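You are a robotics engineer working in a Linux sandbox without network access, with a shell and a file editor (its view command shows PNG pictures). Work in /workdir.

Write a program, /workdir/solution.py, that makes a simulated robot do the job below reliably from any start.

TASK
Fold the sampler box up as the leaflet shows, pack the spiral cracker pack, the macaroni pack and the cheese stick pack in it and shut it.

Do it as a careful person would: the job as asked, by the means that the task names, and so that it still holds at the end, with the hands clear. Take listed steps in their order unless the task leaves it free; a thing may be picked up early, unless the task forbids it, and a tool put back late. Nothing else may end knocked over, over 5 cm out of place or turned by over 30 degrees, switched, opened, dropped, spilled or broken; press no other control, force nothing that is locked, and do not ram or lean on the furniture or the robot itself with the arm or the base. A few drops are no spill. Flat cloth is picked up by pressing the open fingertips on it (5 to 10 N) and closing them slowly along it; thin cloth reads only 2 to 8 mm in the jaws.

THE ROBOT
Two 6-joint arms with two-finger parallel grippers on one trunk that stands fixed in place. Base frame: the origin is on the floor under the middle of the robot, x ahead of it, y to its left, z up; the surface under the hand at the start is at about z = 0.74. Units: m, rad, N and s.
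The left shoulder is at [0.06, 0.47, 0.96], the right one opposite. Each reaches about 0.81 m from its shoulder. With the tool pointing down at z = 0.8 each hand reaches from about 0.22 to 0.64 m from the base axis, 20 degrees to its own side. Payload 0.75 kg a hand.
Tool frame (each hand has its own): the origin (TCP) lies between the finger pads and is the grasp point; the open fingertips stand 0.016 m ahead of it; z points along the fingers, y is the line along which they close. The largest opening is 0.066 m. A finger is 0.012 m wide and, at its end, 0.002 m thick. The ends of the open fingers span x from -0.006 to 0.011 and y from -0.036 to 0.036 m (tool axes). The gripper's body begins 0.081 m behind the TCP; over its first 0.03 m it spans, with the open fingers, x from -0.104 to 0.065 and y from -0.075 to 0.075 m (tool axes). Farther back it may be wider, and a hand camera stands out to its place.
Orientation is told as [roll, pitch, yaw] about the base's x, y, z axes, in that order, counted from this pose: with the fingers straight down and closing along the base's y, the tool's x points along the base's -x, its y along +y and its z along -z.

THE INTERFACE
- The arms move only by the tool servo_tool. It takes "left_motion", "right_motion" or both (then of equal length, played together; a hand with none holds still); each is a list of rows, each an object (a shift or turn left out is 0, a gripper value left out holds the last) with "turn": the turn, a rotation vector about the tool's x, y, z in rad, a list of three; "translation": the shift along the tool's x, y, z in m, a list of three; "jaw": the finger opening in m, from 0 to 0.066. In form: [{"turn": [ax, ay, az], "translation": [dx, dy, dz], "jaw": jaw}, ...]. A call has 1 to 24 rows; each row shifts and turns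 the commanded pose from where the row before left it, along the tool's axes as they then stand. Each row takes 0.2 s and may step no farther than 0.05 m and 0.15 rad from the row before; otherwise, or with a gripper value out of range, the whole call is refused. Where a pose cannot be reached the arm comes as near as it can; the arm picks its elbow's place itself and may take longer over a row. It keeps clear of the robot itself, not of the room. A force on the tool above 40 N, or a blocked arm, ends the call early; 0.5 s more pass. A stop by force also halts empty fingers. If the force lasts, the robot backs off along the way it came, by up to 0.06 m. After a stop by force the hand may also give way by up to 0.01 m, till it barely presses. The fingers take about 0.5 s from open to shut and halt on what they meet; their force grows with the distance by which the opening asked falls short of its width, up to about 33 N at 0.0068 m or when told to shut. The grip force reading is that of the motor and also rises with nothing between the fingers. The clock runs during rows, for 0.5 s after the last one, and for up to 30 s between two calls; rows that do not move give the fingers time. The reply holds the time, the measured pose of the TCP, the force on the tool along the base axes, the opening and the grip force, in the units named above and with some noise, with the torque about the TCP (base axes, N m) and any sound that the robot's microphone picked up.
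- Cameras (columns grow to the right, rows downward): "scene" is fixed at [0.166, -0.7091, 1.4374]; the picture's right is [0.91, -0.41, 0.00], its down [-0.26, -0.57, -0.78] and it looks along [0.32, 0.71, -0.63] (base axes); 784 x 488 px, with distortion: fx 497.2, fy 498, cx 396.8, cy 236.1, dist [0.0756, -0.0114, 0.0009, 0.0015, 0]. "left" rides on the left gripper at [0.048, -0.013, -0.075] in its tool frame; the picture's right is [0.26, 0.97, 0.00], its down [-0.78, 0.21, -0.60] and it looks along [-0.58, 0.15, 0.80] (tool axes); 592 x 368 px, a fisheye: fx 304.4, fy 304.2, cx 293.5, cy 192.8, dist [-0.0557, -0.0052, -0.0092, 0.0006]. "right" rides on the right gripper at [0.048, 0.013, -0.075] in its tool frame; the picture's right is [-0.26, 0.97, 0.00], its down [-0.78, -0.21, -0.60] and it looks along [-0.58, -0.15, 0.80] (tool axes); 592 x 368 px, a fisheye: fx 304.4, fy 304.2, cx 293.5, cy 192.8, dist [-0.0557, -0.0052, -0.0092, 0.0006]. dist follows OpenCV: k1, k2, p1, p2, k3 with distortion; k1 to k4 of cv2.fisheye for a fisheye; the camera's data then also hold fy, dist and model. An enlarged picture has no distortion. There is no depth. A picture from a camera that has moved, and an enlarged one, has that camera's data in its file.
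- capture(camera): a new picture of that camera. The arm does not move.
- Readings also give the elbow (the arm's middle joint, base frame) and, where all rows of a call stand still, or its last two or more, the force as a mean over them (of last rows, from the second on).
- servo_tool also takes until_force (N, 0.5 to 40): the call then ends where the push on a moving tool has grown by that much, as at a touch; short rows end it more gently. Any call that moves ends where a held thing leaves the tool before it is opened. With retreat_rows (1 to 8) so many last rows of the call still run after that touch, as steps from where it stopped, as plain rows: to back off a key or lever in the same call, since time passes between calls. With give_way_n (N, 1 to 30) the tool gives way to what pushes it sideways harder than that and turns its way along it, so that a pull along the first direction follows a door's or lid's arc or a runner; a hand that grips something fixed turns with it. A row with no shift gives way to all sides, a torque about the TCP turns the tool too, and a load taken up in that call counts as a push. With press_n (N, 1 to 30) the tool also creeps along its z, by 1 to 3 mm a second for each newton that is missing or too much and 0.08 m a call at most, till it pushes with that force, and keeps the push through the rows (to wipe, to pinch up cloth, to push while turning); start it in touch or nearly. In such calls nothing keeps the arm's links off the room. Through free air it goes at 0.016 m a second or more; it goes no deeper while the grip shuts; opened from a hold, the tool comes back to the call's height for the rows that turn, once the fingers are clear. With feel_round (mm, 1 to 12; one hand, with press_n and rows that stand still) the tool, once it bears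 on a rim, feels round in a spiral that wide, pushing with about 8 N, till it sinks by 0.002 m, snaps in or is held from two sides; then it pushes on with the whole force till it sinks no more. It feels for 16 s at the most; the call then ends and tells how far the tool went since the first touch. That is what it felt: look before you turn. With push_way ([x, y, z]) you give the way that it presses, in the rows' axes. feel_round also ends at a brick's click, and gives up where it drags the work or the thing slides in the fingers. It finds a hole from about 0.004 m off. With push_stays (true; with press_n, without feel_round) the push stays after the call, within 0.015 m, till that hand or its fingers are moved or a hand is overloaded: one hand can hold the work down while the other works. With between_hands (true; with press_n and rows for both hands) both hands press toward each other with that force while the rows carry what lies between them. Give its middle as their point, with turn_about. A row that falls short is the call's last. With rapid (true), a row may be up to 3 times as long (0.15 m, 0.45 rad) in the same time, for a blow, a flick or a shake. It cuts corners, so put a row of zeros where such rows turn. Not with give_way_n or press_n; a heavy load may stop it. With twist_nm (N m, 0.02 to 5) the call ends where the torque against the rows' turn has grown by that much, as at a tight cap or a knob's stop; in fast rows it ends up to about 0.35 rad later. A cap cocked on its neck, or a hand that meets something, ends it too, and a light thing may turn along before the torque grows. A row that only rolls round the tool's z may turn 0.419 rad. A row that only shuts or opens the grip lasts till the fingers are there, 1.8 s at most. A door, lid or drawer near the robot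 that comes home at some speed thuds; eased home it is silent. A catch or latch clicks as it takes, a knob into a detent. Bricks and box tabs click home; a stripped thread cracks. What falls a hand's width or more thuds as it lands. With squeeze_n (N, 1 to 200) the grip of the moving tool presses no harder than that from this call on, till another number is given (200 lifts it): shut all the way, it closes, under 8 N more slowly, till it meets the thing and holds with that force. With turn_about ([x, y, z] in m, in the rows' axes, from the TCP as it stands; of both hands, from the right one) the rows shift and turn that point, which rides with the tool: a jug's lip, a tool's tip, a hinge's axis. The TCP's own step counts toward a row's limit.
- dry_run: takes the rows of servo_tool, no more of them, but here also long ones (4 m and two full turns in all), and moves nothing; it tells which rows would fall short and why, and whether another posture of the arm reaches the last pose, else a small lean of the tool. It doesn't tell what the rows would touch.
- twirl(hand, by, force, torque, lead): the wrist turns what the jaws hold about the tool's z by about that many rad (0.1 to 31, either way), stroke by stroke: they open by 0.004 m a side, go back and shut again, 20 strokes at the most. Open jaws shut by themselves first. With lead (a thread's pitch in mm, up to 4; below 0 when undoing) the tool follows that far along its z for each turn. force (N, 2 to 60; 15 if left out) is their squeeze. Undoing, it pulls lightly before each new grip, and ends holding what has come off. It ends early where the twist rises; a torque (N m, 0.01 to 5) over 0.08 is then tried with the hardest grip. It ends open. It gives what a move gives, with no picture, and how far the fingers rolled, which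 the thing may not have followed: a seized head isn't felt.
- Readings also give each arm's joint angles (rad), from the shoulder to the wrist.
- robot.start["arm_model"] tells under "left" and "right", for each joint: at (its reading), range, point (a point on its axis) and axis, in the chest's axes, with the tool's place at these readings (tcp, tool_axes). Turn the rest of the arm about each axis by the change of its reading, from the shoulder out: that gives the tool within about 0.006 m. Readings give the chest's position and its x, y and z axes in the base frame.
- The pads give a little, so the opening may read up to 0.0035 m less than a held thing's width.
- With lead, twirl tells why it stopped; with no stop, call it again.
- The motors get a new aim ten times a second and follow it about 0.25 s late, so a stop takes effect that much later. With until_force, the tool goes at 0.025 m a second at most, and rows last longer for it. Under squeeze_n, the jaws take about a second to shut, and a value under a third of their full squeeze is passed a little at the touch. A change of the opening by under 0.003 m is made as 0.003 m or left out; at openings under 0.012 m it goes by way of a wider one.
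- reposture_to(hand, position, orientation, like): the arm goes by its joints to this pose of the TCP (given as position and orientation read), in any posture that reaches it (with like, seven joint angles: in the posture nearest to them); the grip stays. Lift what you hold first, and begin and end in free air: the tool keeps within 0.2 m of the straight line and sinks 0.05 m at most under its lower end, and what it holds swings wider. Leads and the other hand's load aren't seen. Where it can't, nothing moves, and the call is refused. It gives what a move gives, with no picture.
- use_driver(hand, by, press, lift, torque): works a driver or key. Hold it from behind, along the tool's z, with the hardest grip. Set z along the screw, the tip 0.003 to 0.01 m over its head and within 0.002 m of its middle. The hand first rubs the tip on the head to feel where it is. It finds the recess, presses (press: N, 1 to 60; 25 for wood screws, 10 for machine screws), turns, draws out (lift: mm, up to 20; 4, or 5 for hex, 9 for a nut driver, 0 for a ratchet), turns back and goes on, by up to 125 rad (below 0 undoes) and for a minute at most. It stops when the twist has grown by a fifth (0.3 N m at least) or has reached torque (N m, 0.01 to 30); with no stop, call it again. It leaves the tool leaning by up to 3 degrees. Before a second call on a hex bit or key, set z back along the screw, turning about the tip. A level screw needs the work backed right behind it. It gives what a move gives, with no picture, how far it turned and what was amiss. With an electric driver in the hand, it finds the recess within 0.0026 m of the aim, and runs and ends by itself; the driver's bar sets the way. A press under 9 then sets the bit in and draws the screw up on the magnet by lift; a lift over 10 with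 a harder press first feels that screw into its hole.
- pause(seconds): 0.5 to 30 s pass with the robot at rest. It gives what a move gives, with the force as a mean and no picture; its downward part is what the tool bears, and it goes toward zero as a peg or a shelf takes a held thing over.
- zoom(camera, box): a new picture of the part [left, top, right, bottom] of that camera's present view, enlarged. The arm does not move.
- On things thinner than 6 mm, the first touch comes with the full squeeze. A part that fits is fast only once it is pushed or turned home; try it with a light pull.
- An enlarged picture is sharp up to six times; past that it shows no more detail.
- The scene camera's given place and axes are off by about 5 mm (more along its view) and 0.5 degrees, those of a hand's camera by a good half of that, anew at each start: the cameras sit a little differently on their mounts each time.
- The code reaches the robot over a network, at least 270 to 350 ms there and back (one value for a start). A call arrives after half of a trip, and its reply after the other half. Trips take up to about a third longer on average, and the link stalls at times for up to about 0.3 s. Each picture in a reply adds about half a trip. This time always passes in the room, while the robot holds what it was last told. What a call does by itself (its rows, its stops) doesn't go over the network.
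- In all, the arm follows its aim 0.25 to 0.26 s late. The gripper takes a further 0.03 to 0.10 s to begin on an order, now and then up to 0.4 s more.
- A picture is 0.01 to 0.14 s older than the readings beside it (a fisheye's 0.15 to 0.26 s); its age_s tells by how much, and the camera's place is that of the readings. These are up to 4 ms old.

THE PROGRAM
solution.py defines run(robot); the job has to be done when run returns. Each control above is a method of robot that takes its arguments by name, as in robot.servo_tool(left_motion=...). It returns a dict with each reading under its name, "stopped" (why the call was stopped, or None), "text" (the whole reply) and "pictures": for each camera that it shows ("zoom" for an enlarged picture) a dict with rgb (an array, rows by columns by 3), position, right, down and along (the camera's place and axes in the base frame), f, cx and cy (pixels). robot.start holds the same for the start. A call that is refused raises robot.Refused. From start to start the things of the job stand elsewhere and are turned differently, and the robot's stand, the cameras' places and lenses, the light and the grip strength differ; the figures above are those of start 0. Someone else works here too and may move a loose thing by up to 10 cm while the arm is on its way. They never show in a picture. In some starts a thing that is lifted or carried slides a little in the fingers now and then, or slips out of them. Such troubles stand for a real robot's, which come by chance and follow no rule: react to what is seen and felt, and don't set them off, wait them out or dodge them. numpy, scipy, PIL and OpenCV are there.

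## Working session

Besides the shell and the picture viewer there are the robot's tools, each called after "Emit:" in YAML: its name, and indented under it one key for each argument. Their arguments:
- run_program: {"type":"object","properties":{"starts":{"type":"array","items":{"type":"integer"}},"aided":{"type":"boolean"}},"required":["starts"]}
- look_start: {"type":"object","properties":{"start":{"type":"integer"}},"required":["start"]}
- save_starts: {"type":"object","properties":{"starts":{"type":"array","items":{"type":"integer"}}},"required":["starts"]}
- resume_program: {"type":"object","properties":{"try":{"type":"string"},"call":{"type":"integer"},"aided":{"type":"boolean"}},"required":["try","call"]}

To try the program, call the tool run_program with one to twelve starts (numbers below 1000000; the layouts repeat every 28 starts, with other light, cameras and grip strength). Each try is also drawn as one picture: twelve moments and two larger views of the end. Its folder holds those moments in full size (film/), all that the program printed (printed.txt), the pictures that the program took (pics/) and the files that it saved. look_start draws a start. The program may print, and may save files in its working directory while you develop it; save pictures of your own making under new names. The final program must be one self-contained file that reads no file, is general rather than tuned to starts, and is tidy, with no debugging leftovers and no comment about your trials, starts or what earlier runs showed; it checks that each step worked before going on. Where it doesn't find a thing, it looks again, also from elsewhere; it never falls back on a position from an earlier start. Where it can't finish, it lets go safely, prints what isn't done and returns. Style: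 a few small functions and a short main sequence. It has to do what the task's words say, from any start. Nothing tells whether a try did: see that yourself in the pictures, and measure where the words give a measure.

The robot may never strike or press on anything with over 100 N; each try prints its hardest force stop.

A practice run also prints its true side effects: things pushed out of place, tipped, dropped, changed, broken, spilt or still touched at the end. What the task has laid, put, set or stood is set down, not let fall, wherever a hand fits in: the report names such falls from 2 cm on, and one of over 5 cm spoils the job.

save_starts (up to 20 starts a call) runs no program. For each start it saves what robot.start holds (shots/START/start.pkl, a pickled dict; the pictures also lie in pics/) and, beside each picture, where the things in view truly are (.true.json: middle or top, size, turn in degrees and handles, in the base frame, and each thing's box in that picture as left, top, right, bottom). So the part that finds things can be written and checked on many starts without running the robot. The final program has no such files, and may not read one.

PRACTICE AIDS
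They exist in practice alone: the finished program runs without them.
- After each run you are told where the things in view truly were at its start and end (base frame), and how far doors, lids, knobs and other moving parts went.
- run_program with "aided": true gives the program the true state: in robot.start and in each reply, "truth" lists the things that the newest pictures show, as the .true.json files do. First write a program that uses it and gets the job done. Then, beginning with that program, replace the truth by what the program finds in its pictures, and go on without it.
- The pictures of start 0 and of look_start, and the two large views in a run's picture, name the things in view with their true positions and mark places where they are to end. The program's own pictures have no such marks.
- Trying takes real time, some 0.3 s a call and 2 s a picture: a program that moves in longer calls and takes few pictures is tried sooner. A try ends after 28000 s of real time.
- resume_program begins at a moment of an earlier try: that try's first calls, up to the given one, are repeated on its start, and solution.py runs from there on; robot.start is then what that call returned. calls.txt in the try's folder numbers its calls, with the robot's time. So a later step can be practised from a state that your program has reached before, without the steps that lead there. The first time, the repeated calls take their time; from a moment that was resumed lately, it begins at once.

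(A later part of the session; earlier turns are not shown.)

```bash
cd /workdir && sed -n 1,520p dev/core.py
```

```text
import numpy as np, pickle, cv2
from scipy.spatial.transform import Rotation as Rot
np.set_printoptions(precision=4, suppress=True, linewidth=200)
DOWN=np.diag([-1.,1,-1]); TABLE=0.74; TIP=0.016; HANDS=('left','right')
def log(*a):
    with open('log.txt','a') as f: print(*a,file=f)
STIFF=np.array([90,165,185,60,135,28.]); STICK=np.array([4.2,10.8,8.7,4,3,5])/1000
A=lambda *a: np.array(a,float)
def rv2R(v): return cv2.Rodrigues(np.asarray(v,float))[0]
def R2rv(R): return Rot.from_matrix(R).as_rotvec()
def rpy2R(o): return Rot.from_euler('xyz',o).as_matrix()@DOWN
def unit(v): v=np.asarray(v,float); return v/np.linalg.norm(v)
def yawR(a): return rv2R([0,0,a])
def frame(z,y):
    z=unit(z); y=np.asarray(y,float); y=unit(y-z*(y@z)); return np.column_stack([np.cross(y,z),y,z])
def T_(p,R=np.eye(3)):
    T=np.eye(4); T[:3,:3]=R; T[:3,3]=p; return T
def about(p,v): R=rv2R(v); return T_(p-R@p,R)
def app(T,P): return np.asarray(P)@T[:3,:3].T+T[:3,3]
inv=np.linalg.inv
def gap(T,U): return np.r_[T[:3,3]-U[:3,3],R2rv(T[:3,:3]@U[:3,:3].T)]
def nudge(T,x): return T_(T[:3,3]+x[:3],rv2R(x[3:])@T[:3,:3])
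def flatT(b): return T_([b[0],b[1],TABLE],yawR(b[2]))
# ---------------- cameras
def camT(c): return T_(c['position'],np.column_stack([c['right'],c['down'],c['along']]))
def project(c,T,P):
    X=(np.asarray(P)-T[:3,3])@T[:3,:3]; m=c.get('model'); k=c.get('dist')
    if m=='fisheye':
        r=np.hypot(X[:,0],X[:,1])+1e-12; t=np.minimum(np.arctan2(r,X[:,2]),1.4); t2=t*t
        d=t*(1+t2*(k[0]+t2*(k[1]+t2*(k[2]+t2*k[3]))))/r; x,y=X[:,0]*d,X[:,1]*d
    else:
        z=np.maximum(X[:,2],0.5*np.hypot(X[:,0],X[:,1])); x,y=X[:,0]/z,X[:,1]/z
        if m:
            r2=x*x+y*y; d=1+r2*(k[0]+r2*(k[1]+r2*k[4]))
            x,y=x*d+2*k[2]*x*y+k[3]*(r2+2*x*x),y*d+k[2]*(r2+2*y*y)+2*k[3]*x*y
    return np.column_stack([c['f']*x+c['cx'],c.get('fy',c['f'])*y+c['cy']])
# ---------------- arm
class Arm:
    SIGMA=np.r_[[0.06]*6,[0.004]*3,0.01,0.01,0.003,[0.002]*3,[0.005]*3]
    def __init__(s,name,start):
        m=start['arm_model'][name]; chest=np.array(start['chest position']); k=[0,1,3,4,5,6]; s.name=name
        s.q0=np.array(m['at'])[k]; s.lim=np.array(m['range'])[k]; s.pt=np.array(m['point'])[k]+chest
        s.ax=np.array([unit(m['axis'][i]) for i in k]); U,_,V=np.linalg.svd(np.array(m['tool_axes']).T); s.T=T_(m['tcp']+chest,U@V)
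        s.x=np.zeros(18); s.read(start); s.sync()
    def sync(s): s.cmd=s.told; s.qc=s.qd=s.q; s.F=np.zeros(3); s.bias=np.zeros(6); s.way=np.zeros(6)
    def read(s,r):
        s.q=np.array(r[s.name+'_joint angles'])[[0,1,3,4,5,6]]; s.told=T_(r[s.name+'_position'],rpy2R(r[s.name+'_orientation']))
        s.force=np.array(r.get(s.name+'_mean force',r[s.name+'_ft_force'])); s.width=r[s.name+'_gripper_width']; s.torque=np.array(r[s.name+'_wrist_torque'])
    def fk(s,q,x=None):
        R=np.eye(3); t=np.zeros(3); ax=[]; pt=[]
        if x is not None: q=q+x[:6]; R=rv2R(x[9:12]); t=s.pt[1]-R@s.pt[1]+x[6:9]
        for a,p,d in zip(s.ax,s.pt,q-s.q0):
            ax.append(R@a); pt.append(R@p+t); E=rv2R(a*d); t=t+R@(p-E@p); R=R@E
        return T_(t,R)@s.T,np.array(ax),np.array(pt)
    def ik(s,T,q,x=None,n=40):
        q=np.array(q,float)
        for i in range(n):
            U,ax,pt=s.fk(q,x); e=np.r_[T[:3,3]-U[:3,3],0.2*cv2.Rodrigues(T[:3,:3]@U[:3,:3].T)[0].ravel()]
            if np.linalg.norm(e)<5e-5: break
            J=np.c_[np.cross(ax,U[:3,3]-pt),0.2*ax].T; d=J.T@np.linalg.solve(J@J.T+2e-5*np.eye(6),e)
            q=np.clip(q+d*min(1,0.4/np.abs(d).max()),s.lim[:,0]+0.04,s.lim[:,1]-0.04)
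        return q,np.linalg.norm(e)
    def true(s): return s.fk(s.q,s.x)[0]
    def goal(s): return s.fk(s.qd,s.x)[0]@T_([0,0,TIP])
    def tip(s): return s.true()@T_([0,0,TIP])
    def camera(s,q,mount,x): return s.fk(q,x)[0]@nudge(mount,x[12:])
# ---------------- blank model (mm)
def mirror(P): return [(-u,v) for u,v in P[::-1]]
def sym(P): return P+mirror(P)
SIDE=[(86.5,-78.4),(138,-78.4),(138,78.4),(86.5,78.4)]
EARF=[(89.5,78.4),(136.1,78.4),(136.1,117.3),(126,138),(89.5,138)]
EARB=[(89.5,-137),(126,-137),(136.1,-117),(136.1,-78.4),(89.5,-78.4)]
WING=[(82.6,-279.3),(125.3,-262.8),(125.3,-186.3),(119,-173.3),(112,-161.2),(103,-149.8),(91,-140.6),(82.6,-139.5)]
PANELS={ # parent, hinge point, axis, outline (counter-clockwise)
 'base':(None,(0,0),(1,0),sym([(86.5,-81.5),(86.5,81.5)])),
 'far':('base',(86.5,0),(0,-1),SIDE),'near':('base',(-86.5,0),(0,1),mirror(SIDE)),
 'far_front':('far',(0,78.4),(1,0),EARF),'near_front':('near',(0,78.4),(1,0),mirror(EARF)),
 'far_back':('far',(0,-78.4),(-1,0),EARB),'near_back':('near',(0,-78.4),(-1,0),mirror(EARB)),
 'front':('base',(0,81.5),(1,0),sym([(86.5,81.5),(86.5,132.5)])),
 'top':('front',(0,132.5),(1,0),sym([(83.3,132.5),(83.3,139.5)])),
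 'inner':('top',(0,139.5),(1,0),sym([(83.3,139.5),(80.4,188.4),(64,188.4),(63,191.4),(31,191.4),(30,188.4)])),
 'back':('base',(0,-81.5),(-1,0),sym([(86.5,-132.5),(86.5,-81.5)])),
 'lid':('back',(0,-132.5),(-1,0),sym([(82.6,-286),(82.6,-132.5)])),
 'far_wing':('lid',(82,0),(0,-1),WING),'near_wing':('lid',(-82,0),(0,1),mirror(WING)),
 'flap':('lid',(0,-285.6),(-1,0),sym([(65.5,-328.5),(77.4,-286)]))}
def flat_mask(res,pad=0.05):
    o=A(-0.14-pad,-0.33-pad); im=np.zeros((int((0.28+2*pad)/res),int((0.525+2*pad)/res)),np.uint8)
    for _,_,_,P in PANELS.values(): cv2.fillPoly(im,[np.round((np.array(P)/1000-o)[:,::-1]/res*16).astype(np.int32)],1,shift=4)
    return im,o
def flat_outline(step=0.005):
    im,o=flat_mask(0.0005); pts=[]
    for _,_,_,P in PANELS.values():
        P=np.array(P)/1000
        for a,b in zip(P,np.roll(P,-1,0)):
            L=np.linalg.norm(b-a); t=(b-a)/L; n=A(t[1],-t[0])
            if L<0.008: continue
            for d in np.arange(0.004,L-0.003,step):
                p=a+t*d; ij=np.round((p+n*np.array([[0.002],[0.005],[0.008]])-o)/0.0005).astype(int)
                if not im[ij[:,0],ij[:,1]].any(): pts.append([*p,0.003,*n,0])
    pts=np.array(pts); return pts[:,:3],pts[:,3:]
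OUTLINE=flat_outline()
CARD=A(0.27,-0.17)
def chroma(rgb):
    im=rgb.astype(np.float32)+1; return np.log(im[...,[0,2]]/im[...,1:2])
def table_colour(rgb):
    im=cv2.blur(rgb,(5,5)); c=chroma(im)[(im[...,1]>70)&(im.max(2)<245)]
    H,ex,ey=np.histogram2d(c[:,0],c[:,1],bins=100,range=[[-0.4,0.6],[-0.8,0.2]]); H=cv2.GaussianBlur(H,(0,0),1.5)
    S=H[:-27,17:]*np.sqrt(H[27:,:-17]); i=np.unravel_index(S.argmax(),S.shape); m=A(ex[i[0]],ey[i[1]+17])+0.005
    return np.median(c[np.linalg.norm(c-m,axis=1)<0.04],0)
def sample(im,px):
    return cv2.remap(im,px[...,0].astype(np.float32),px[...,1].astype(np.float32),cv2.INTER_LINEAR,borderValue=0)
class View:
    def __init__(s,c,arm=None):
        s.c=c; s.rgb=c['rgb']; s.arm=arm; s.tab=table_colour(s.rgb); g=s.rgb[...,1].astype(np.float32)
        s.G=cv2.GaussianBlur(g,(0,0),0.7); s.F=cv2.GaussianBlur(((chroma(s.rgb)-s.tab)@(CARD/(CARD@CARD))).astype(np.float32)*g,(0,0),0.7)
        if arm: s.q=arm.q; s.mount=inv(arm.told)@camT(c)
def coarse_blank(views,poses,z=0.743):
    res=0.004; xs,ys=np.arange(-0.1,0.95,res),np.arange(-0.8,0.8,res); X,Y=np.meshgrid(xs,ys,indexing='ij')
    P=np.c_[X.ravel(),Y.ravel(),np.full(X.size,z)]; M=0
    for v,T in zip(views,poses):
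        im=cv2.blur(v.rgb,(3,3)); d=chroma(im)-v.tab; lit=im[...,1]>55
        lab=(lit&(np.linalg.norm(d-CARD,axis=2)<0.09)).astype(np.float32)-(lit&(np.linalg.norm(d,axis=2)<0.09))
        d=P-T[:3,3]; M=M+sample(lab,project(v.c,T,P).reshape(*X.shape,2))*(d@T[:3,2]>0.3*np.linalg.norm(d,axis=1)).reshape(X.shape)
    T,o=flat_mask(res); T=T.astype(np.float32)*2-1; n=2*int(0.4/res)+1; best=(-1e9,)
    g=(np.stack(np.meshgrid(np.arange(n),np.arange(n),indexing='ij'),-1)-n//2)*res
    for a in np.radians(np.arange(-54,40,3)):
        K=sample(T,((g@yawR(a)[:2,:2]-o)/res)[...,::-1]); S=cv2.filter2D(M.astype(np.float32),-1,K,borderType=cv2.BORDER_CONSTANT)
        i=np.unravel_index(S.argmax(),S.shape)
        if S[i]>best[0]: best=(S[i],xs[i[0]],ys[i[1]],a)
    return np.array(best[1:])
def find_edges(v,T,P,N,reach):
    c=v.c; u=project(c,T,P); n=project(c,T,P+N*1e-3)-u; t=project(c,T,P+np.cross([0,0,1],N)*1e-3)-u
    t/=np.linalg.norm(t,axis=1)[:,None]+1e-9; m=t[:,::-1]*[1,-1]; n=m*np.sign((m*n).sum(1))[:,None]
    k=np.arange(-reach-8,reach+8.1,0.5); px=u[:,None]+n[:,None]*k[None,:,None]
    f=sum(sample(v.F,px+t[:,None]*j) for j in(-1,0,1))/3; g=sample(v.G,px); s=f/np.maximum(g,30)
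    w=16; idx=np.arange(w,len(k)-w); d=f[:,idx-2]-f[:,idx+2]
    ok=(np.abs(s[:,idx-6]-1)<0.35)&(np.abs(s[:,idx-12]-1)<0.35)&(s[:,idx+12]<0.45)&(np.maximum(g[:,idx+12],g[:,idx+16])>0.62*g[:,idx-8])&(g[:,idx-8]>50)
    sc=d*ok*(1-0.3*np.abs(k[idx])/reach); j=sc.argmax(1); r=np.arange(len(P)); j1=np.clip(j,1,len(idx)-2)
    a,b,e=d[r,j1-1],d[r,j1],d[r,j1+1]; off=k[idx][j1]+0.5*np.clip((a-e)/(2*(a-2*b+e)-1e-6),-1,1)
    front=(P-T[:3,3])@T[:3,2]>0.25*np.linalg.norm(P-T[:3,3],axis=1)
    return u+n*off[:,None],n,(sc[r,j]>0.2*g[r,idx[j]-8])&(sc[r,j]>0)&front
def fit_camera(v,T,reaches,sig=(0.02,0.1)):
    """camera pose in the flat blank's frame and its information matrix"""
    P,N=OUTLINE; x=np.zeros(6); W0=np.diag(1/np.repeat(sig,3)**2)
    for reach in reaches:
        q,n,ok=find_edges(v,nudge(T,x),P,N,reach); q,n,Q=q[ok],n[ok],P[ok]
        if ok.sum()<25: return None
        res=lambda x:((project(v.c,nudge(T,x),Q)-q)*n).sum(1)
        for it in range(5):
            r=res(x); J=np.column_stack([(res(x+e*1e-5)-r)/1e-5 for e in np.eye(6)]); sc=max(0.4,reach/5*0.7**it)
            w=1/(1+(r/sc)**2)**2/sc**2; H=J.T@(J*w[:,None]); x=x-np.linalg.solve(H+W0,J.T@(w*r)+W0@x)
    good=(np.abs(r)<0.8).sum()
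    return (nudge(T,x),inv(inv(H/3+W0/100)+np.diag([2e-4]*3+[1e-3]*3)**2),good) if good>=25 and good>0.6*len(r) else None
def hand_boxes(w):
    """boxes (low corner, high corner) that hold the hand, in the tip's frame"""
    B=[((-0.022,-0.075,-0.125),(0.022,0.075,-0.091)),((0.02,-0.03,-0.112),(0.066,0.03,-0.08)),((-0.108,-0.025,-0.16),(0,0.025,-0.107)),((-0.032,-0.03,-0.23),(0.032,0.03,-0.125))]
    for d in(0.01,0.03,0.05,0.07,0.09):
        x,y=min(0.005+0.27*d,0.025),w/2+min(0.002+0.4*d,0.026); B.append(((-x,-y,-d),(x,y,min(0,0.02-d))))
    return np.array(B)
GRID=np.array([(i,j,k) for i in(0,0.5,1) for j in(0,0.25,0.5,0.75,1) for k in(0,1)])
def hand_points(w):
    B=hand_boxes(w); return (B[:,None,0]+GRID*(B[:,1]-B[:,0])[:,None]).reshape(-1,3)
def hand_distance(T,w,P):
    B=hand_boxes(w); P=app(inv(T),P)[:,None]; return np.linalg.norm(np.maximum(0,np.maximum(B[:,0]-P,P-B[:,1])),axis=2).min()
def table_edge(views,poses):
    xs,ys=np.arange(0.1,0.95,0.002),np.arange(-0.6,0.6,0.004); X,Y=np.meshgrid(xs,ys,indexing='ij'); M=0
    for v,T in zip(views,poses):
        im=cv2.blur(v.rgb,(3,3)); lab=(np.linalg.norm(chroma(im)-v.tab,axis=2)<0.08)&(im[...,1]>45)
        M=M+sample(lab.astype(np.float32),project(v.c,T,np.c_[X.ravel(),Y.ravel(),np.full(X.size,TABLE)]).reshape(*X.shape,2)).sum(1)
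    f=np.minimum(M,40); S=np.convolve(f-20,np.ones(220),'valid'); return xs[S.argmax()]
class Rig:
    def __init__(s,robot):
        s.robot=robot; st=robot.start; s.arms={h:Arm(h,st) for h in HANDS}; s.r=st; s.n=0; s.rec=[]
        s.scene=st['pictures']['scene']; s.scene_x=np.zeros(6); s.views=[]; s.places=[]
    def __getitem__(s,h): return s.arms[h]
    @property
    def box(s): return flatT(s.places[-1])
    def take(s,r):
        s.r=r; s.n+=1
        for a in s.arms.values(): a.read(r)
    def look(s,name):
        r=s.robot.capture(camera=name); s.n+=1; s.r['truth']=r.get('truth'); return View(r['pictures'][name],s.arms.get(name))
    def cam(s,v,x=None):
        if v.arm: return v.arm.camera(v.q,v.mount,v.arm.x if x is None else x)
        return nudge(camT(v.c),s.scene_x if x is None else x)
    def add(s,v,reaches):
        v.place=len(s.places)-1; v.fit=fit_camera(v,inv(s.box)@s.cam(v),reaches); s.views.append(v); return v.fit
    def solve(s):
        parts=[s['left'].x,s['right'].x,s.scene_x,*s.places]; at=np.cumsum([0]+[len(p) for p in parts])
        W0=np.diag(np.r_[Arm.SIGMA,Arm.SIGMA,[0.007]*3,[0.007]*3,[1e3]*3*len(s.places)]**-2); x=np.concatenate(parts)
        for it in range(6):
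            H=W0.copy(); g=W0@np.r_[x[:42],0*x[42:]]
            for v in s.views:
                if not v.fit: continue
                k=HANDS.index(v.arm.name) if v.arm else 2; I=np.r_[at[k]:at[k+1],at[3+v.place]:at[4+v.place]]
                err=lambda y:gap(inv(flatT(y[-3:]))@s.cam(v,y[:-3]),v.fit[0])
                e=err(x[I]); J=np.column_stack([(err(x[I]+d*1e-6)-e)/1e-6 for d in np.eye(len(I))]); v.chi=e@v.fit[1]@e
                W=v.fit[1]/(1+v.chi/(20*10**max(0,3-it))); H[np.ix_(I,I)]+=J.T@W@J; g[I]+=J.T@W@e
            x=x-np.linalg.solve(H,g)
        for k,p in enumerate(parts): p[:]=x[at[k]:at[k+1]]
        s.cov=inv(H)
    def refit(s):
        for v in s.views: v.fit=fit_camera(v,inv(flatT(s.places[v.place]))@s.cam(v),(4,3,2),sig=(0.003,0.015))
        s.solve()
    # ---- motion
    def plan(s,a,way,step,rstep):
        """joint rows (motor angles) along straight lines through true tip poses"""
        q=a.qd; U=a.fk(q,a.x)[0]@T_([0,0,TIP]); F0=a.F; out=[]
        for w in way:
            T,jaw,F=(w,None,0) if isinstance(w,np.ndarray) else (*w,0)[:3]; d=gap(T,U); F=A(0,0,-F) if np.isscalar(F) else F
            n=int(max(1,np.ceil(np.linalg.norm(d[:3])/step),np.ceil(np.linalg.norm(d[3:])/rstep),np.ceil(np.linalg.norm(F-F0)/10)))
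            for i in range(1,n+1):
                V=nudge(U,d*i/n); q,e=a.ik(V@T_([0,0,-TIP]),q,a.x); _,ax,pt=a.fk(q,a.x)
                out.append((q+a.bias+np.cross(ax,V[:3,3]-pt)@(F0+(F-F0)*i/n)/STIFF,jaw))
                if e>1e-3 and i==n: log('UNREACHABLE',a.name,T[:3,3],round(e,4),np.round(q,2))
            U=T; F0=F
        a.qd=q; a.F=F0
        return out
    def play(s,rows,**kw):
        for h in rows:
            R=[(s[h].qc,None)]
            for q,jaw in rows[h]: R+=[(p,jaw) for p in s.joint_rows(s[h],R[-1][0],q)]
            rows[h]=R[1:]
        n=max(len(v) for v in rows.values())
        for h in rows: rows[h]=rows[h]+[rows[h][-1]]*(n-len(rows[h]))
        for k in range(0,n,24):
            arg={}; before={h:s[h].qc for h in rows}
            for h in rows:
                a=s[h]; m=[]
                for q,jaw in rows[h][k:k+24]:
                    a.way=np.clip(a.way+(q-a.qc)/0.002,-1,1); T=a.fk(q+STICK*a.way)[0]; D=inv(a.cmd)@T; row={'translation':D[:3,3].tolist(),'turn':R2rv(D[:3,:3]).tolist()}
                    if jaw is not None: row['jaw']=float(jaw)
                    m.append(row); a.cmd=T; a.qc=q
                arg[h+'_motion']=m
            s.take(s.robot.servo_tool(**arg,**kw))
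            s.rec.append({h:(before[h],[q for q,_ in rows[h][k:k+24]],s[h].q,s[h].force,s[h].torque) for h in rows})
            odd=[l for l in s.r['text'].split('\n') if not l.startswith(('left_','right_','chest','time_s','left joints','right joints','stops so far'))]
            if odd: log('TEXT',odd)
            if 'left the tool' in (s.r['stopped'] or ''):
< truncated lines 240-258 >
...a.ik(T@T_([0,0,-TIP]),np.r_[0.7,0.6,1.4,0,0.9,roll],a.x)
            if best is None or e+(q[4]<0)*0.01<best[1]-1e-4: best=q,e+(q[4]<0)*0.01
            if best[1]<1e-3: break
        return best
    def joint_rows(s,a,q0,q1):
        n=1
        while True:
            Q=[q0+(q1-q0)*i/n for i in range(n+1)]; T=[a.fk(q)[0] for q in Q]; d=np.array([gap(U,V) for U,V in zip(T,T[1:])])
            k=max(np.linalg.norm(d[:,:3],axis=1).max()/0.032,np.linalg.norm(d[:,3:],axis=1).max()/0.115,np.abs(q1-q0).max()/n/0.2)
            if k<=1: return Q[1:]
            n=max(n+1,int(n*k))
    def route(s,a,T,floor):
        q1,e=s.posture(a,T); q0=a.qd
        if e>1e-3: log('UNREACHABLE transit',a.name,T[:3,3],e,q1)
        need=min(0.012,s.clearance(a,q0,floor)-0.002,s.clearance(a,q1,floor)-0.002); best=None
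        lift=lambda q,k:q+k*A(0,-0.35,0.2,0,0.15,0)
        for via in([],[lift((q0+q1)/2,0.6)],[lift(q0,0.6),lift(q1,0.6)],[lift(q0,1.3),lift(q1,1.3)]):
            Q=[q0,*via,q1]; rows=sum((s.joint_rows(a,u,v) for u,v in zip(Q,Q[1:])),[]); c=min(s.clearance(a,q,floor) for q in rows)
            if best is None or c>best[0]: best=c,rows
            if c>=need: break
        if best[0]<need: log('TIGHT route',a.name,best[0],need)
        return best[1]
    def travel(s,floor=0.80,jaw=None,**T):
        rows={}
        for h in T: a=s[h]; Q=s.route(a,T[h],floor); a.qd=Q[-1]; a.F=np.zeros(3); rows[h]=[(q+a.bias,jaw) for q in Q]
        s.play({h:r+r[-1:] for h,r in rows.items()})
    def go(s,step=0.028,rstep=0.1,kw={},**ways): s.play({h:s.plan(s[h],w if isinstance(w,list) else [w],step,rstep) for h,w in ways.items()},**kw)
    def settle(s,*hands,tol=0.0012,n=3):
        T={h:s[h].goal() for h in hands}
        for i in range(n):
            rows={}
            for h in T:
                a=s[h]; e=gap(T[h],a.tip())
                if np.linalg.norm(e[:3])>tol or np.linalg.norm(e[3:])>0.015: 
                    d=0.8*np.clip(a.qd-a.q,-0.04,0.04); a.bias=a.bias+d; rows[h]=[(a.qc+d,None)]
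            if not rows: break
            s.play(rows)
    # ---- dev
    def truth(s): return {t['name'].replace('sampler box ',''):t for t in s.r.get('truth') or []}
    def angles(s): return ' '.join(f"{k.replace('right ','N.').replace('left ','F.').replace(' wall','').replace(' ','')}={t['now']:.0f}" for k,t in sorted(s.truth().items()) if abs(t.get('now',0))>=1)
    def show(s,tag,*hs):
        line=f"{s.n} {tag} t={s.r['time_s']:.0f}"
        for h in hs:
            a=s[h]; B=inv(s.box); p=(B@a.tip())[:3,3]; c=(B@a.fk(a.qc,a.x)[0]@T_([0,0,TIP]))[:3,3]
            line+=f" | {h[0]} {np.round(p*1e3,1)} c{np.round((c-p)*1e3).astype(int)} F{np.round(B[:3,:3]@a.force).astype(int)}"
        b=s.truth().get('sampler box'); log(line,'|',s.angles(),(b['centre'],b['yaw']) if b else '',s.r.get('sound',''))
    def zoom_at(s,P,size):
        cam=s.scene; T=camT(cam); u=project(cam,T,np.array([P]))[0]; h=size/((P-T[:3,3])@T[:3,2])*cam['f']/2; s.n+=1
        return s.robot.zoom(camera='scene',box=[int(x) for x in(max(0,u[0]-h*1.6),max(0,u[1]-h),min(784,u[0]+h*1.6),min(488,u[1]+h))])
    def save(s,name):
        rb=s.robot; s.robot=None; pickle.dump(todict(s),open(f'{name}.pkl','wb')); s.robot=rb; log('SAVED',name,'at call',s.n)
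def todict(s):
    return dict({k:v for k,v in s.__dict__.items() if k not in('arms','views')},arms={h:a.__dict__ for h,a in s.arms.items()},views=[dict(v.__dict__,arm=v.arm.name if v.arm else None) for v in s.views])
def load(robot,path):
    d=pickle.load(open(path,'rb')); s=Rig.__new__(Rig); s.__dict__.update(d); s.robot=robot; s.arms={}; s.views=[]
    for h,a in d['arms'].items(): s.arms[h]=Arm.__new__(Arm); s.arms[h].__dict__.update(a)
    for a in s.arms.values():
        if not hasattr(a,'qd'): a.qd=a.qc; a.F=np.zeros(3); a.bias=np.zeros(6)
        if not hasattr(a,'way'): a.way=np.zeros(6); a.bias=np.zeros(6)
    for w in d['views']: v=View.__new__(View); v.__dict__.update(w,arm=s.arms.get(w['arm'])); s.views.append(v)
    return s
def aim(h,eye,target,roll):
    """tip pose whose camera, at eye, looks at target; roll 0 has the camera on the robot's side"""
    sg=1 if h=='left' else -1; M=frame(A(-0.58,0.15*sg,0.8),A(0.26*sg,0.97,0)); z=unit(target-eye)
    R=frame(z,yawR(roll)@A(0,1,0))@M.T; return T_(eye+R@A(-0.048,0.013*sg,0.075+TIP),R)
def reachable(a,T,q=None):
    q,e=a.ik(T@T_([0,0,-TIP]),a.qc if q is None else q,a.x); return e<1e-3 and q[2]>0.3 and abs(q[4])>0.3 and abs(q[5])<2.8 and abs(q[3])<1.6
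PARK={'left':T_([0.3,0.42,1.0],DOWN),'right':T_([0.3,-0.42,1.0],DOWN)}
def calibrate(rig):
    rig.go(**PARK); v=rig.look('scene'); rig.places.append(coarse_blank([v],[rig.cam(v)])); rig.add(v,(10,6,4,3)); rig.solve(); rng=np.random.default_rng(0)
    rig.edge=table_edge([v],[rig.cam(v)])
    for h,sg in(('left',1),('right',-1)):
        a=rig[h]; done=[]
        for k in range(8):
            cand=[]
            while len(cand)<25:
                tgt=app(rig.box,A(rng.uniform(-0.03,0.03),rng.uniform(-0.05,0.08) if sg>0 else rng.uniform(-0.2,0.0),0))
                eye=tgt+A(rng.uniform(-0.2,0.08),sg*rng.uniform(-0.05,0.25),rng.uniform(0.17,0.27)); T=aim(h,eye,tgt,rng.uniform(-1.7,1.7))
                if T[2,2]>-0.45: continue
                q,e=rig.posture(a,T)
                if e<1e-3 and q[2]>0.4 and q[4]>0.35 and abs(q[3])<1.3 and abs(q[5])<2.6 and rig.clearance(a,q,0.78)>0.035: cand.append((q,T))
            w=A(2,2,1.5,1.5,1.5,0.6)
            q,T=max(cand,key=lambda c:min(np.linalg.norm((c[0]-d)*w) for d in done) if done else c[1][2,3]); done.append(q)
            rig.travel(**{h:T}); f=rig.add(rig.look(h),(40,25,15,8,4,3) if k<3 else (15,8,4,3)); rig.solve()
        rig.travel(**{h:PARK[h]})
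    rig.refit(); rig.edge=table_edge(rig.views,[rig.cam(v) for v in rig.views])
    log('cal',rig.edge,[(v.fit[2],round(v.chi,1)) if v.fit else None for v in rig.views],rig.places[-1],'\n',np.round(rig['left'].x*1e3),'\n',np.round(rig['right'].x*1e3))
def lean(u=0,v=0):
    """tool z for a hand that leans by these angles (deg) toward +u, +v"""
    return unit([-np.tan(np.radians(u)),-np.tan(np.radians(v)),-1])
def at(rig,p,z,y): return rig.box@T_(np.array(p,float)/1000,frame(z,y))
U_,V_,Z_=np.eye(3)
def true_place(rig):
    t=rig.truth(); b=t['sampler box']; c=np.array(b['centre'][:2]); y=np.radians(b['yaw']+180); ys=[]
    for k in('lid','front wall','inner wall','back wall','lid flap','wall top'):
        if k in t: d=np.array(t[k]['centre'][:2])-c; d*=np.sign(d@A(-np.sin(y),np.cos(y))); ys.append((np.arctan2(-d[0],d[1]),d@d))
    if ys: y=np.average([a for a,_ in ys],weights=[w for _,w in ys])
    return A(*c,(y+np.pi)%(2*np.pi)-np.pi)
def follow_truth(rig):
    if not hasattr(rig,'gauge'): rig.gauge=rig.places[0]-true_place(rig); log('gauge',rig.gauge)
    rig.places.append(true_place(rig)+rig.gauge)
rad=np.radians
def pose(B,p,z,y,w=0):
    """tip pose (box frame B, mm) with the finger on the +y side at p"""
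    R=frame(z,y); return B@T_(np.array(p,float)/1000-R[:,1]*w/2,R)
SG={'left':1,'right':-1}
def press(rig,force,jaw=0.0,**T):
    for h in T: rig.travel(floor=0.75,jaw=jaw,**{h:nudge(T[h],A(0,0,0.07,0,0,0))})
    rig.go(**{h:nudge(T[h],A(0,0,0.007,0,0,0)) for h in T}); rig.settle(*T,tol=0.002)
    for h in T: bear(rig,h,T[h],force)
def lift_off(rig,*hs,up=0.07):
    T={h:rig[h].tip() for h in hs}; rig.go(**{h:[T[h],nudge(T[h],A(0,0,up,0,0,0))] for h in hs})
def drag(rig,goal,force=7):
    B=rig.box; G=flatT(goal); p={'left':(0,160,3.5),'right':(0,-200,3.5)}
    P=lambda h,B:T_(app(B,A(*p[h])/1000),frame(lean(0,15*SG[h]),-U_*SG[h]))
    press(rig,force,**{h:P(h,B) for h in HANDS}); rig.show('pressed',*HANDS)
    rig.go(step=0.01,**{h:[(P(h,G),None,force)]*2 for h in HANDS}); rig.show('dragged',*HANDS)
    for i in range(2):
        rig.go(**{h:[(P(h,G),None,np.r_[(P(h,G)-rig[h].tip())[:2,3]*700+rig[h].F[:2],-force])] for h in HANDS}); rig.show('again',*HANDS)
    lift_off(rig,*HANDS); rig.show('off',*HANDS)
def tips(rig,h):
    a=rig[h]; T=inv(rig.box)@a.tip(); return ' '.join(str(np.round(app(T,A(0,k*a.width/2,0))*1e3,1)) for k in(-1,1))
def tb(rig): b=rig.truth().get('sampler box'); return (b['centre'][:2],b['yaw']) if b else ''
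def note(rig,h,s): a=rig[h]; log(rig.n,s,f'w={a.width} g={rig.r[h+"_grasp_force"]}',tips(rig,h),np.round(a.force).astype(int),rig.angles(),tb(rig),rig.r.get('sound',''))
class Crease:
    """poses of a hand whose outer finger works a panel: r outward from the hinge, z up (mm)"""
    def __init__(s,rig,h,hinge,n,y,L,lv=0.15):
        s.rig,s.h,s.L,s.y=rig,h,L,y; s.H=A(*hinge,0); s.n=A(*n,0); t=np.cross(Z_,s.n); s.R=frame(-Z_-t*np.sign(t[1]+t[0]*1e-3)*SG[h]*lv,y)
    def outer(s,p,tilt,w):
        R=rv2R(np.cross(s.n,Z_)*rad(tilt)); return s.rig.box@T_((s.H+s.n*p[0]+Z_*p[1]-R@s.n*w/2)/1000,R@s.R)
    def inner(s,p,tilt,w): return s.outer(p+w*dirn(tilt),tilt,w)
    def edge(s,t,back=0): return A(0,1.5)+dirn(t)*(s.L-back)+dirn(t-90)*1.5
    def angle(s):
        a=s.rig[s.h]; T=inv(s.rig.box)@a.tip(); p=(T[:3,3]+T[:3,1]*np.sign(T[:3,1]@s.n)*a.width/2)*1000-s.H
        return np.degrees(np.arctan2(p[2]-1.5,p@s.n))+1.5
    def force(s,t,f): d=dirn(t)*f; return s.rig.box[:3,:3]@(s.n*d[0]+Z_*d[1])
def dirn(t): return A(np.cos(rad(t)),np.sin(rad(t)))
def bear(rig,h,T,force):
    """press down at T until the reading is near force; returns the feed-forward that does it"""
    F=force-9; rig.go(**{h:[T,(T,None,F)]})
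    for k in range(3):
        miss=force-rig[h].force[2]
        if miss<2.5: break
        F+=min(miss,8); rig.go(**{h:(T,None,F)})
    return F
def pinch(c,top=25,tilt0=-2,ins=8):
    rig,h=c.rig,c.h; a=rig[h]; w0=c.L+ins-1; w1=min(66,w0+9); P=lambda t,w,z=0:c.inner(A(-ins,3.5+z),t,w)
    rig.go(**{h:[(P(tilt0,w1,20),w1/1000),P(tilt0,w1,7)]}); rig.settle(h); F=bear(rig,h,P(tilt0,w1),28); note(rig,h,'down')
    rig.go(**{h:[(P(tilt0,w),0.0,F) for w in(w0+5,w0+2,w0,w0,w0)]},kw=dict(squeeze_n=12)); note(rig,h,'shut')
    rig.go(**{h:[(P(t,w0-t/10),0.0,F) for t in(0,3,6,10,15,*np.arange(20,top-2,6),top)]}); note(rig,h,'roll')
    return a.width*1000>w0-20
def let_go(c):
    rig,h=c.rig,c.h; a=rig[h]; T=a.tip(); w=min(0.066,a.width+0.009); U=nudge(T,np.r_[T[:3,1]*np.sign(T[:3,1]@rig.box[:3,:3]@c.n)*(w-a.width)/2,0,0,0]); up=lambda z:nudge(U,A(0,0,z,0,0,0))
    rig.go(**{h:[(T,0.0,a.F/2),(U,w,2),(up(0.002),w),(up(0.004),w),(up(0.012),w),(up(0.02),0.066)]}); note(rig,h,'open')
def stand_up(c,t0=18):
    """the outer finger takes the creased panel's edge along its arc till the panel stands"""
    rig,h=c.rig,c.h; w=66; e0=c.edge(t0)[1]-4
    W=lambda ts:[(c.outer(c.edge(t)-A(0,np.interp(t,[55,80],[e0,16])),0,w),w/1000,c.force(180,4 if t<65 else 2)) for t in ts]
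    rig.go(**{h:[c.outer(A(c.L+7,40),10,w),c.outer(A(c.L+6,9),0,w)]}); rig.settle(h); note(rig,h,'beside')
    rig.go(**{h:[c.outer(A(c.L+2,4.5),0,w)]+W([t0,t0,*np.arange(t0+4,55,5),60,70,80,90])}); note(rig,h,'up')
def push_over(c,top,wait):
    rig,h=c.rig,c.h; a=rig[h]; w=66; P=lambda t:c.outer(c.edge(t,13),-4,w)
    rig.go(**{h:[(P(t),w/1000,c.force(t+90,4)) for t in np.linspace(105,top,6)]})
    for F in(13,16,19,22):
        rig.go(**{h:[(P(top),w/1000,c.force(top+90,F))]*5}); note(rig,h,f'top {c.angle():.0f} F={F:.0f}')
        if c.angle()>top-2: break
    rig.take(rig.robot.pause(seconds=wait))
    rig.go(**{h:[P(t) for t in np.linspace(top,95,4)]+[c.outer(c.edge(80),0,w),c.outer(c.edge(80)+A(0,30),0,w)]}); note(rig,h,'back')
def crease(c,tops=(24,30),ins=8):
    rig,h=c.rig,c.h; rig.travel(floor=0.76,jaw=0.066,**{h:c.inner(A(-7,65),0,66)}); good=0
    for k in range(6):
        good+=pinch(c,top=tops[good],tilt0=(-2.3,-2.3,-1.5,-3,-2,-1)[k],ins=ins); let_go(c); follow_truth(rig)
        if good==2: break
def panel_T(name,ang):
    """flat coordinates (mm) of a panel -> box frame, for crease angles ang (deg)"""
    parent,p,ax,_=PANELS[name]
    return np.eye(4) if parent is None else panel_T(parent,ang)@about(A(*p,1.5),A(*ax,0)*rad(ang.get(name,0)))
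def ear(rig,h,su,sv,top=159,wait=6):
    a=rig[h]; name=('far' if su>0 else 'near'); n=name+('_front' if sv>0 else '_back'); turn=su*sv
    def P(t,side=91,z=0):
        p=app(panel_T(n,{name:side,n:t}),A(su*118,sv*120,1.5)); y=yawR(rad(t)*turn)@U_*turn
        return pose(rig.box,p+Z_*z,lean(-6*(su>0),7*SG[h]),y)
    rig.travel(floor=0.80,jaw=0.062,**{h:P(-12,92,50)}); rig.go(**{h:P(-12)}); note(rig,h,'astride')
    rig.go(**{h:[(P(-12),0.0)]*4},kw=dict(squeeze_n=20)); note(rig,h,'grip')
    rig.go(rstep=0.11,**{h:[P(t) for t in np.linspace(-12,top,29)]}); note(rig,h,'turned')
    if wait: rig.take(rig.robot.pause(seconds=wait))
    rig.go(rstep=0.11,**{h:[P(t) for t in np.linspace(top,96,11)]+[(P(96),0.02)]*3+[P(96,91,45)]}); note(rig,h,'off')
def front_point(a,rel,back,z=0): return app(panel_T('inner',dict(front=a,top=max(rel/7,rel-120),inner=rel-max(rel/7,rel-120))),A(0,188.4-back,z))
def front_up(rig,h='left'):
    c=Crease(rig,h,(0,132.5),(0,1),V_,55.9,lv=0); crease(c,(32,37),ins=4.5); rig.save('fcr'); stand_up(c)
    p=front_point(0,90,16); rig.go(**{h:[(pose(rig.box,p,-Z_,V_,w/1000),w/1000) for w in(55,44,33,22,11,3,0,0,0)]},kw=dict(squeeze_n=20)); note(rig,h,'grip')
    P=lambda a,rel:pose(rig.box,front_point(a,rel,16,1.5),lean(0,90-a-rel),V_)
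    rig.go(**{h:[P(a,90-a*0.75) for a in np.linspace(0,92,13)]}); note(rig,h,'front')
    rig.take(rig.robot.pause(seconds=6))
    rig.go(**{h:[P(a,21+(92-a)*0.3) for a in np.linspace(92,54,5)]+[(P(54,32),0.02)]*3+[nudge(P(54,32),A(0,0,0.035,0,0,0))]}); note(rig,h,'off')
def roll_over(rig,h='left',u=45):
    def P(a,rel,ln,trail,back=18,out=0):
        p=front_point(a,rel,back,-out-1.5)+U_*u; w=(trail-p[1])/np.cos(rad(ln)) if trail else 56
        return pose(rig.box,p,lean(0,ln),V_,-w/1000),w/1000
    T,w=P(52,32,25,0,out=14); rig.go(**{h:[(nudge(T,A(0,0,0.05,0,0,0)),w),(T,w)]}); rig.settle(h)
    rig.go(step=0.012,**{h:[P(52,32,25,0),P(70,48,25,0),P(85,70,25,0),P(90,90,25,98),P(90,105,25,90),P(90,120,22,85)]}); note(rig,h,'over')
    T=pose(rig.box,(u,83.5,20),lean(10,0),V_,0.010)
    rig.go(step=0.005,**{h:[P(90,135,18,84,16),P(90,150,12,84,14),P(90,165,5,84,14),(T,0.012)]+[(T,0.0)]*3},kw=dict(squeeze_n=200)); note(rig,h,'squeeze')
    lift_off(rig,'right',up=0.11); U=pose(rig.box,(-55,77.5,56),lean(-22,-25),yawR(rad(315))@V_); press(rig,18,right=U); note(rig,'right','press')
    rig.go(**{h:[(T,0.0,6)]*4},kw=dict(squeeze_n=9)); note(rig,h,'light')
    for F in(16,20,24,28):
        rig.go(right=(U,None,F)); note(rig,'right','press')
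        if 'click' in rig.r['text']: break
    T=rig[h].tip(); rig.go(**{h:[(T,0.0)]+[(T,0.066)]*3},kw=dict(squeeze_n=200)); rig.go(right=(U,None,F+3)); note(rig,'right','home')
    away(rig,'right'); lift_off(rig,h,up=0.09); note(rig,h,'off')
def hold(rig,h,p,ln,force=24,jaw=0.044):
    press(rig,force,jaw,**{h:pose(rig.box,(*p,3.5),lean(0,ln*SG[h]),-U_*SG[h])}); rig.show('hold',h)
def away(rig,h): lift_off(rig,h,up=0.09); rig.travel(**{h:PARK[h]})
```

```bash
cd /workdir && sed -n 236,262p dev/core.py; cat dev/e2.py; cat dev/fake.py; cat dev/m.py; ls runs | tail -5; nproc; free -g
```

```text
            s.rec.append({h:(before[h],[q for q,_ in rows[h][k:k+24]],s[h].q,s[h].force,s[h].torque) for h in rows})
            odd=[l for l in s.r['text'].split('\n') if not l.startswith(('left_','right_','chest','time_s','left joints','right joints','stops so far'))]
            if odd: log('TEXT',odd)
            if 'left the tool' in (s.r['stopped'] or ''):
                done=k+int(s.r['stopped'].split('row ')[1].split()[0])-1
                for h in HANDS: s[h].cmd=s[h].told; s[h].qc=s[h].q
                return s.play({h:r[done:] for h,r in rows.items()},**kw)
            if s.r['stopped'] or 'short' in s.r['text']:
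                for h in(HANDS if s.r['stopped'] else rows): s[h].sync()
                break
    def cloud(s,a,q,w=0.066):
        T,_,pt=a.fk(q,a.x); T=T@T_([0,0,TIP]); return T,app(T,hand_points(w)),pt[2]+(pt[4]-pt[2])*np.linspace(0,1,8)[:,None]
    def apart(s,a,q,w,qb):
        b=s[HANDS[a.name=='left']]; T,P,F=s.cloud(a,q,w); U,Q,G=s.cloud(b,qb,b.width)
        return min(hand_distance(T,w,Q),hand_distance(U,b.width,P),hand_distance(T,w,G)-0.035,hand_distance(U,b.width,F)-0.035,np.linalg.norm(F[:,None]-G,axis=2).min()-0.07)
    def clearance(s,a,q,floor=TABLE,w=0.066):
        _,P,F=s.cloud(a,q,w); leaf=lambda P:(s.edge+0.325+0.3*np.minimum(P[:,2]-TABLE,0.35)-P[:,0]).min()
        return min(P[:,2].min()-floor,leaf(P),leaf(F)-0.04,np.maximum(P[:,0]-0.185,P[:,2]-0.84).min(),s.apart(a,q,w,s[HANDS[a.name=='left']].q)-0.008)
    def posture(s,a,T):
        """motor angles for a tip pose, with the wrist unflipped"""
        best=None
        for roll in(0,-2,2):
            q,e=a.ik(T@T_([0,0,-TIP]),np.r_[0.7,0.6,1.4,0,0.9,roll],a.x)
            if best is None or e+(q[4]<0)*0.01<best[1]-1e-4: best=q,e+(q[4]<0)*0.01
            if best[1]<1e-3: break
        return best
    def joint_rows(s,a,q0,q1):
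def run(robot):
    rig=load(robot,'/workdir/runs/042_start13/fup.pkl'); h='right'
    roll_over(rig); follow_truth(rig); hold(rig,'left',(0,-40),20,jaw=0.066); rig.save('front')
    for sg in(1,-1):
        c=Crease(rig,h,(82*sg,-225),(sg,0),U_,43.3); crease(c); stand_up(c); push_over(c,138,5); follow_truth(rig)
    rig.save('wings')
    c=Crease(rig,h,(0,-285.6),(0,-1),V_,42.9,lv=0); crease(c); stand_up(c); push_over(c,170,5); follow_truth(rig); rig.save('flap')
    rig.zoom_at(app(rig.box,A(0,-0.1,0.04)),0.35)
# offline kinematic check: python3 dev/fake.py exp.py  (exp defines run(robot); load() is patched)
import sys,os
os.chdir('/tmp'); src=open('/workdir/dev/core.py').read()+open(sys.argv[1] if sys.argv[1][0]=='/' else '/workdir/'+sys.argv[1]).read()
G={'__name__':'sol'}; exec(compile(src,'sol','exec'),G); np=G['np']; Rig=G['Rig']; HANDS=G['HANDS']; gap=G['gap']
stat={}
def note(k,v): stat[k]=min(stat.get(k,9),v)
def play(s,rows,**kw):
    n=max(len(v) for v in rows.values())
    for i in range(n):
        for h in rows:
            a=s[h]; q,jaw=rows[h][min(i,len(rows[h])-1)]; d=gap(a.fk(q)[0],a.fk(a.qc)[0])
            note('-dq',-np.abs(q-a.qc).max()); note('-row',-max(np.linalg.norm(d[:3])/0.05,np.linalg.norm(d[3:])/0.15))
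            a.qc=q
            if jaw is not None: a.width=jaw
        for h in rows:
            a=s[h]; q=a.qc if (i<n-1 and not np.any(a.F)) else a.qd; note('lim',np.minimum(q-a.lim[:,0],a.lim[:,1]-q).min()); note('q4',q[4]); note('elbow',q[2])
            _,P,F=s.cloud(a,q,a.width); note('hands',s.apart(a,q,a.width,s[HANDS[h=='left']].qd)); note('plat',np.maximum(P[:,0]-0.18,P[:,2]-0.833).min())
            leaf=lambda P:(s.edge+0.335+0.25*np.minimum(P[:,2]-0.74,0.35)-P[:,0]).min(); note('leaf',min(leaf(P),leaf(F)-0.035)); note('body',P[:120,2].min()-0.74)
    for h in rows: s[h].q=s[h].qd; s[h].told=s[h].fk(s[h].q)[0]; s[h].force=-s[h].F*1.4
    s.n+=1; s.r['time_s']+=0.2*n+0.9
def show(s,tag,*hs):
    lim={'-dq':-0.3,'-row':-1,'lim':0.1,'q4':0.3,'elbow':0.3,'hands':0.012,'plat':0.015,'leaf':0.02,'body':0.005}
    bad={k:round(v,3) for k,v in stat.items() if v<lim[k]}; stat.clear()
    if bad or '-v' in sys.argv: print(tag.split()[0],*[f'{h[0]}{np.round(s[h].q,2)}' for h in hs],*[f'{k}={v}' for k,v in bad.items()])
G['Rig'].text=''
class R:
    def pause(s,seconds): return None
Rig.play=play; Rig.show=show; Rig.zoom_at=lambda *a:None; Rig.save=lambda s,n:print('--',n,round(s.r['time_s'])); Rig.take=lambda s,r:None; Rig.look=lambda *a:None
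G['log']=lambda *a:print(*a) if str(a[0]).startswith(('UNR','TIGHT','#')) else None; G['follow_truth']=lambda r:None; G['FAKE']=True
G['note']=lambda r,h,t:show(r,t,h)
G['run'](R())
#!/usr/bin/env python3
# montage of the last run's pics: m.py [-r run] [-c cols] [-w width] idx...
import sys,glob,os
from PIL import Image, ImageDraw
a=sys.argv[1:]; run=sorted(glob.glob('/workdir/runs/*'),key=os.path.getmtime)[-1]; cols=2; w=784
while a and a[0] in('-r','-c','-w'):
    k=a.pop(0); v=a.pop(0)
    if k=='-r': run=glob.glob(f'/workdir/runs/{int(v):03d}_*')[0] if v.isdigit() else v
    if k=='-c': cols=int(v)
    if k=='-w': w=int(v)
fs=sorted(glob.glob(run+'/pics/*.png'))
fs=[f for f in fs if not os.path.basename(f).startswith('000')]
if a:
    sel=[]
    for x in a:
        if ':' in x:
            i,j=x.split(':'); sel+=fs[int(i or 0):int(j) if j else None]
        else: sel.append(fs[int(x)])
    fs=sel
h=int(w*488/784); rows=(len(fs)+cols-1)//cols
W=Image.new('RGB',(w*cols,h*rows))
for i,f in enumerate(fs):
    im=Image.open(f); k=min(w/im.size[0],h/im.size[1]); im=im.resize((int(im.size[0]*k),int(im.size[1]*k)),Image.LANCZOS)
    ImageDraw.Draw(im).text((4,4),os.path.basename(f),fill=(255,0,0)); W.paste(im,(i%cols*w,i//cols*h))
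W.save('/workdir/pics/m.png'); print(run,len(fs))
040_start13
041_start13
042_start13
043_start13
044_start13
2
               total        used        free      shared  buff/cache   available
Mem:               3           0           3           0           0           3
Swap:              0           0           0
```

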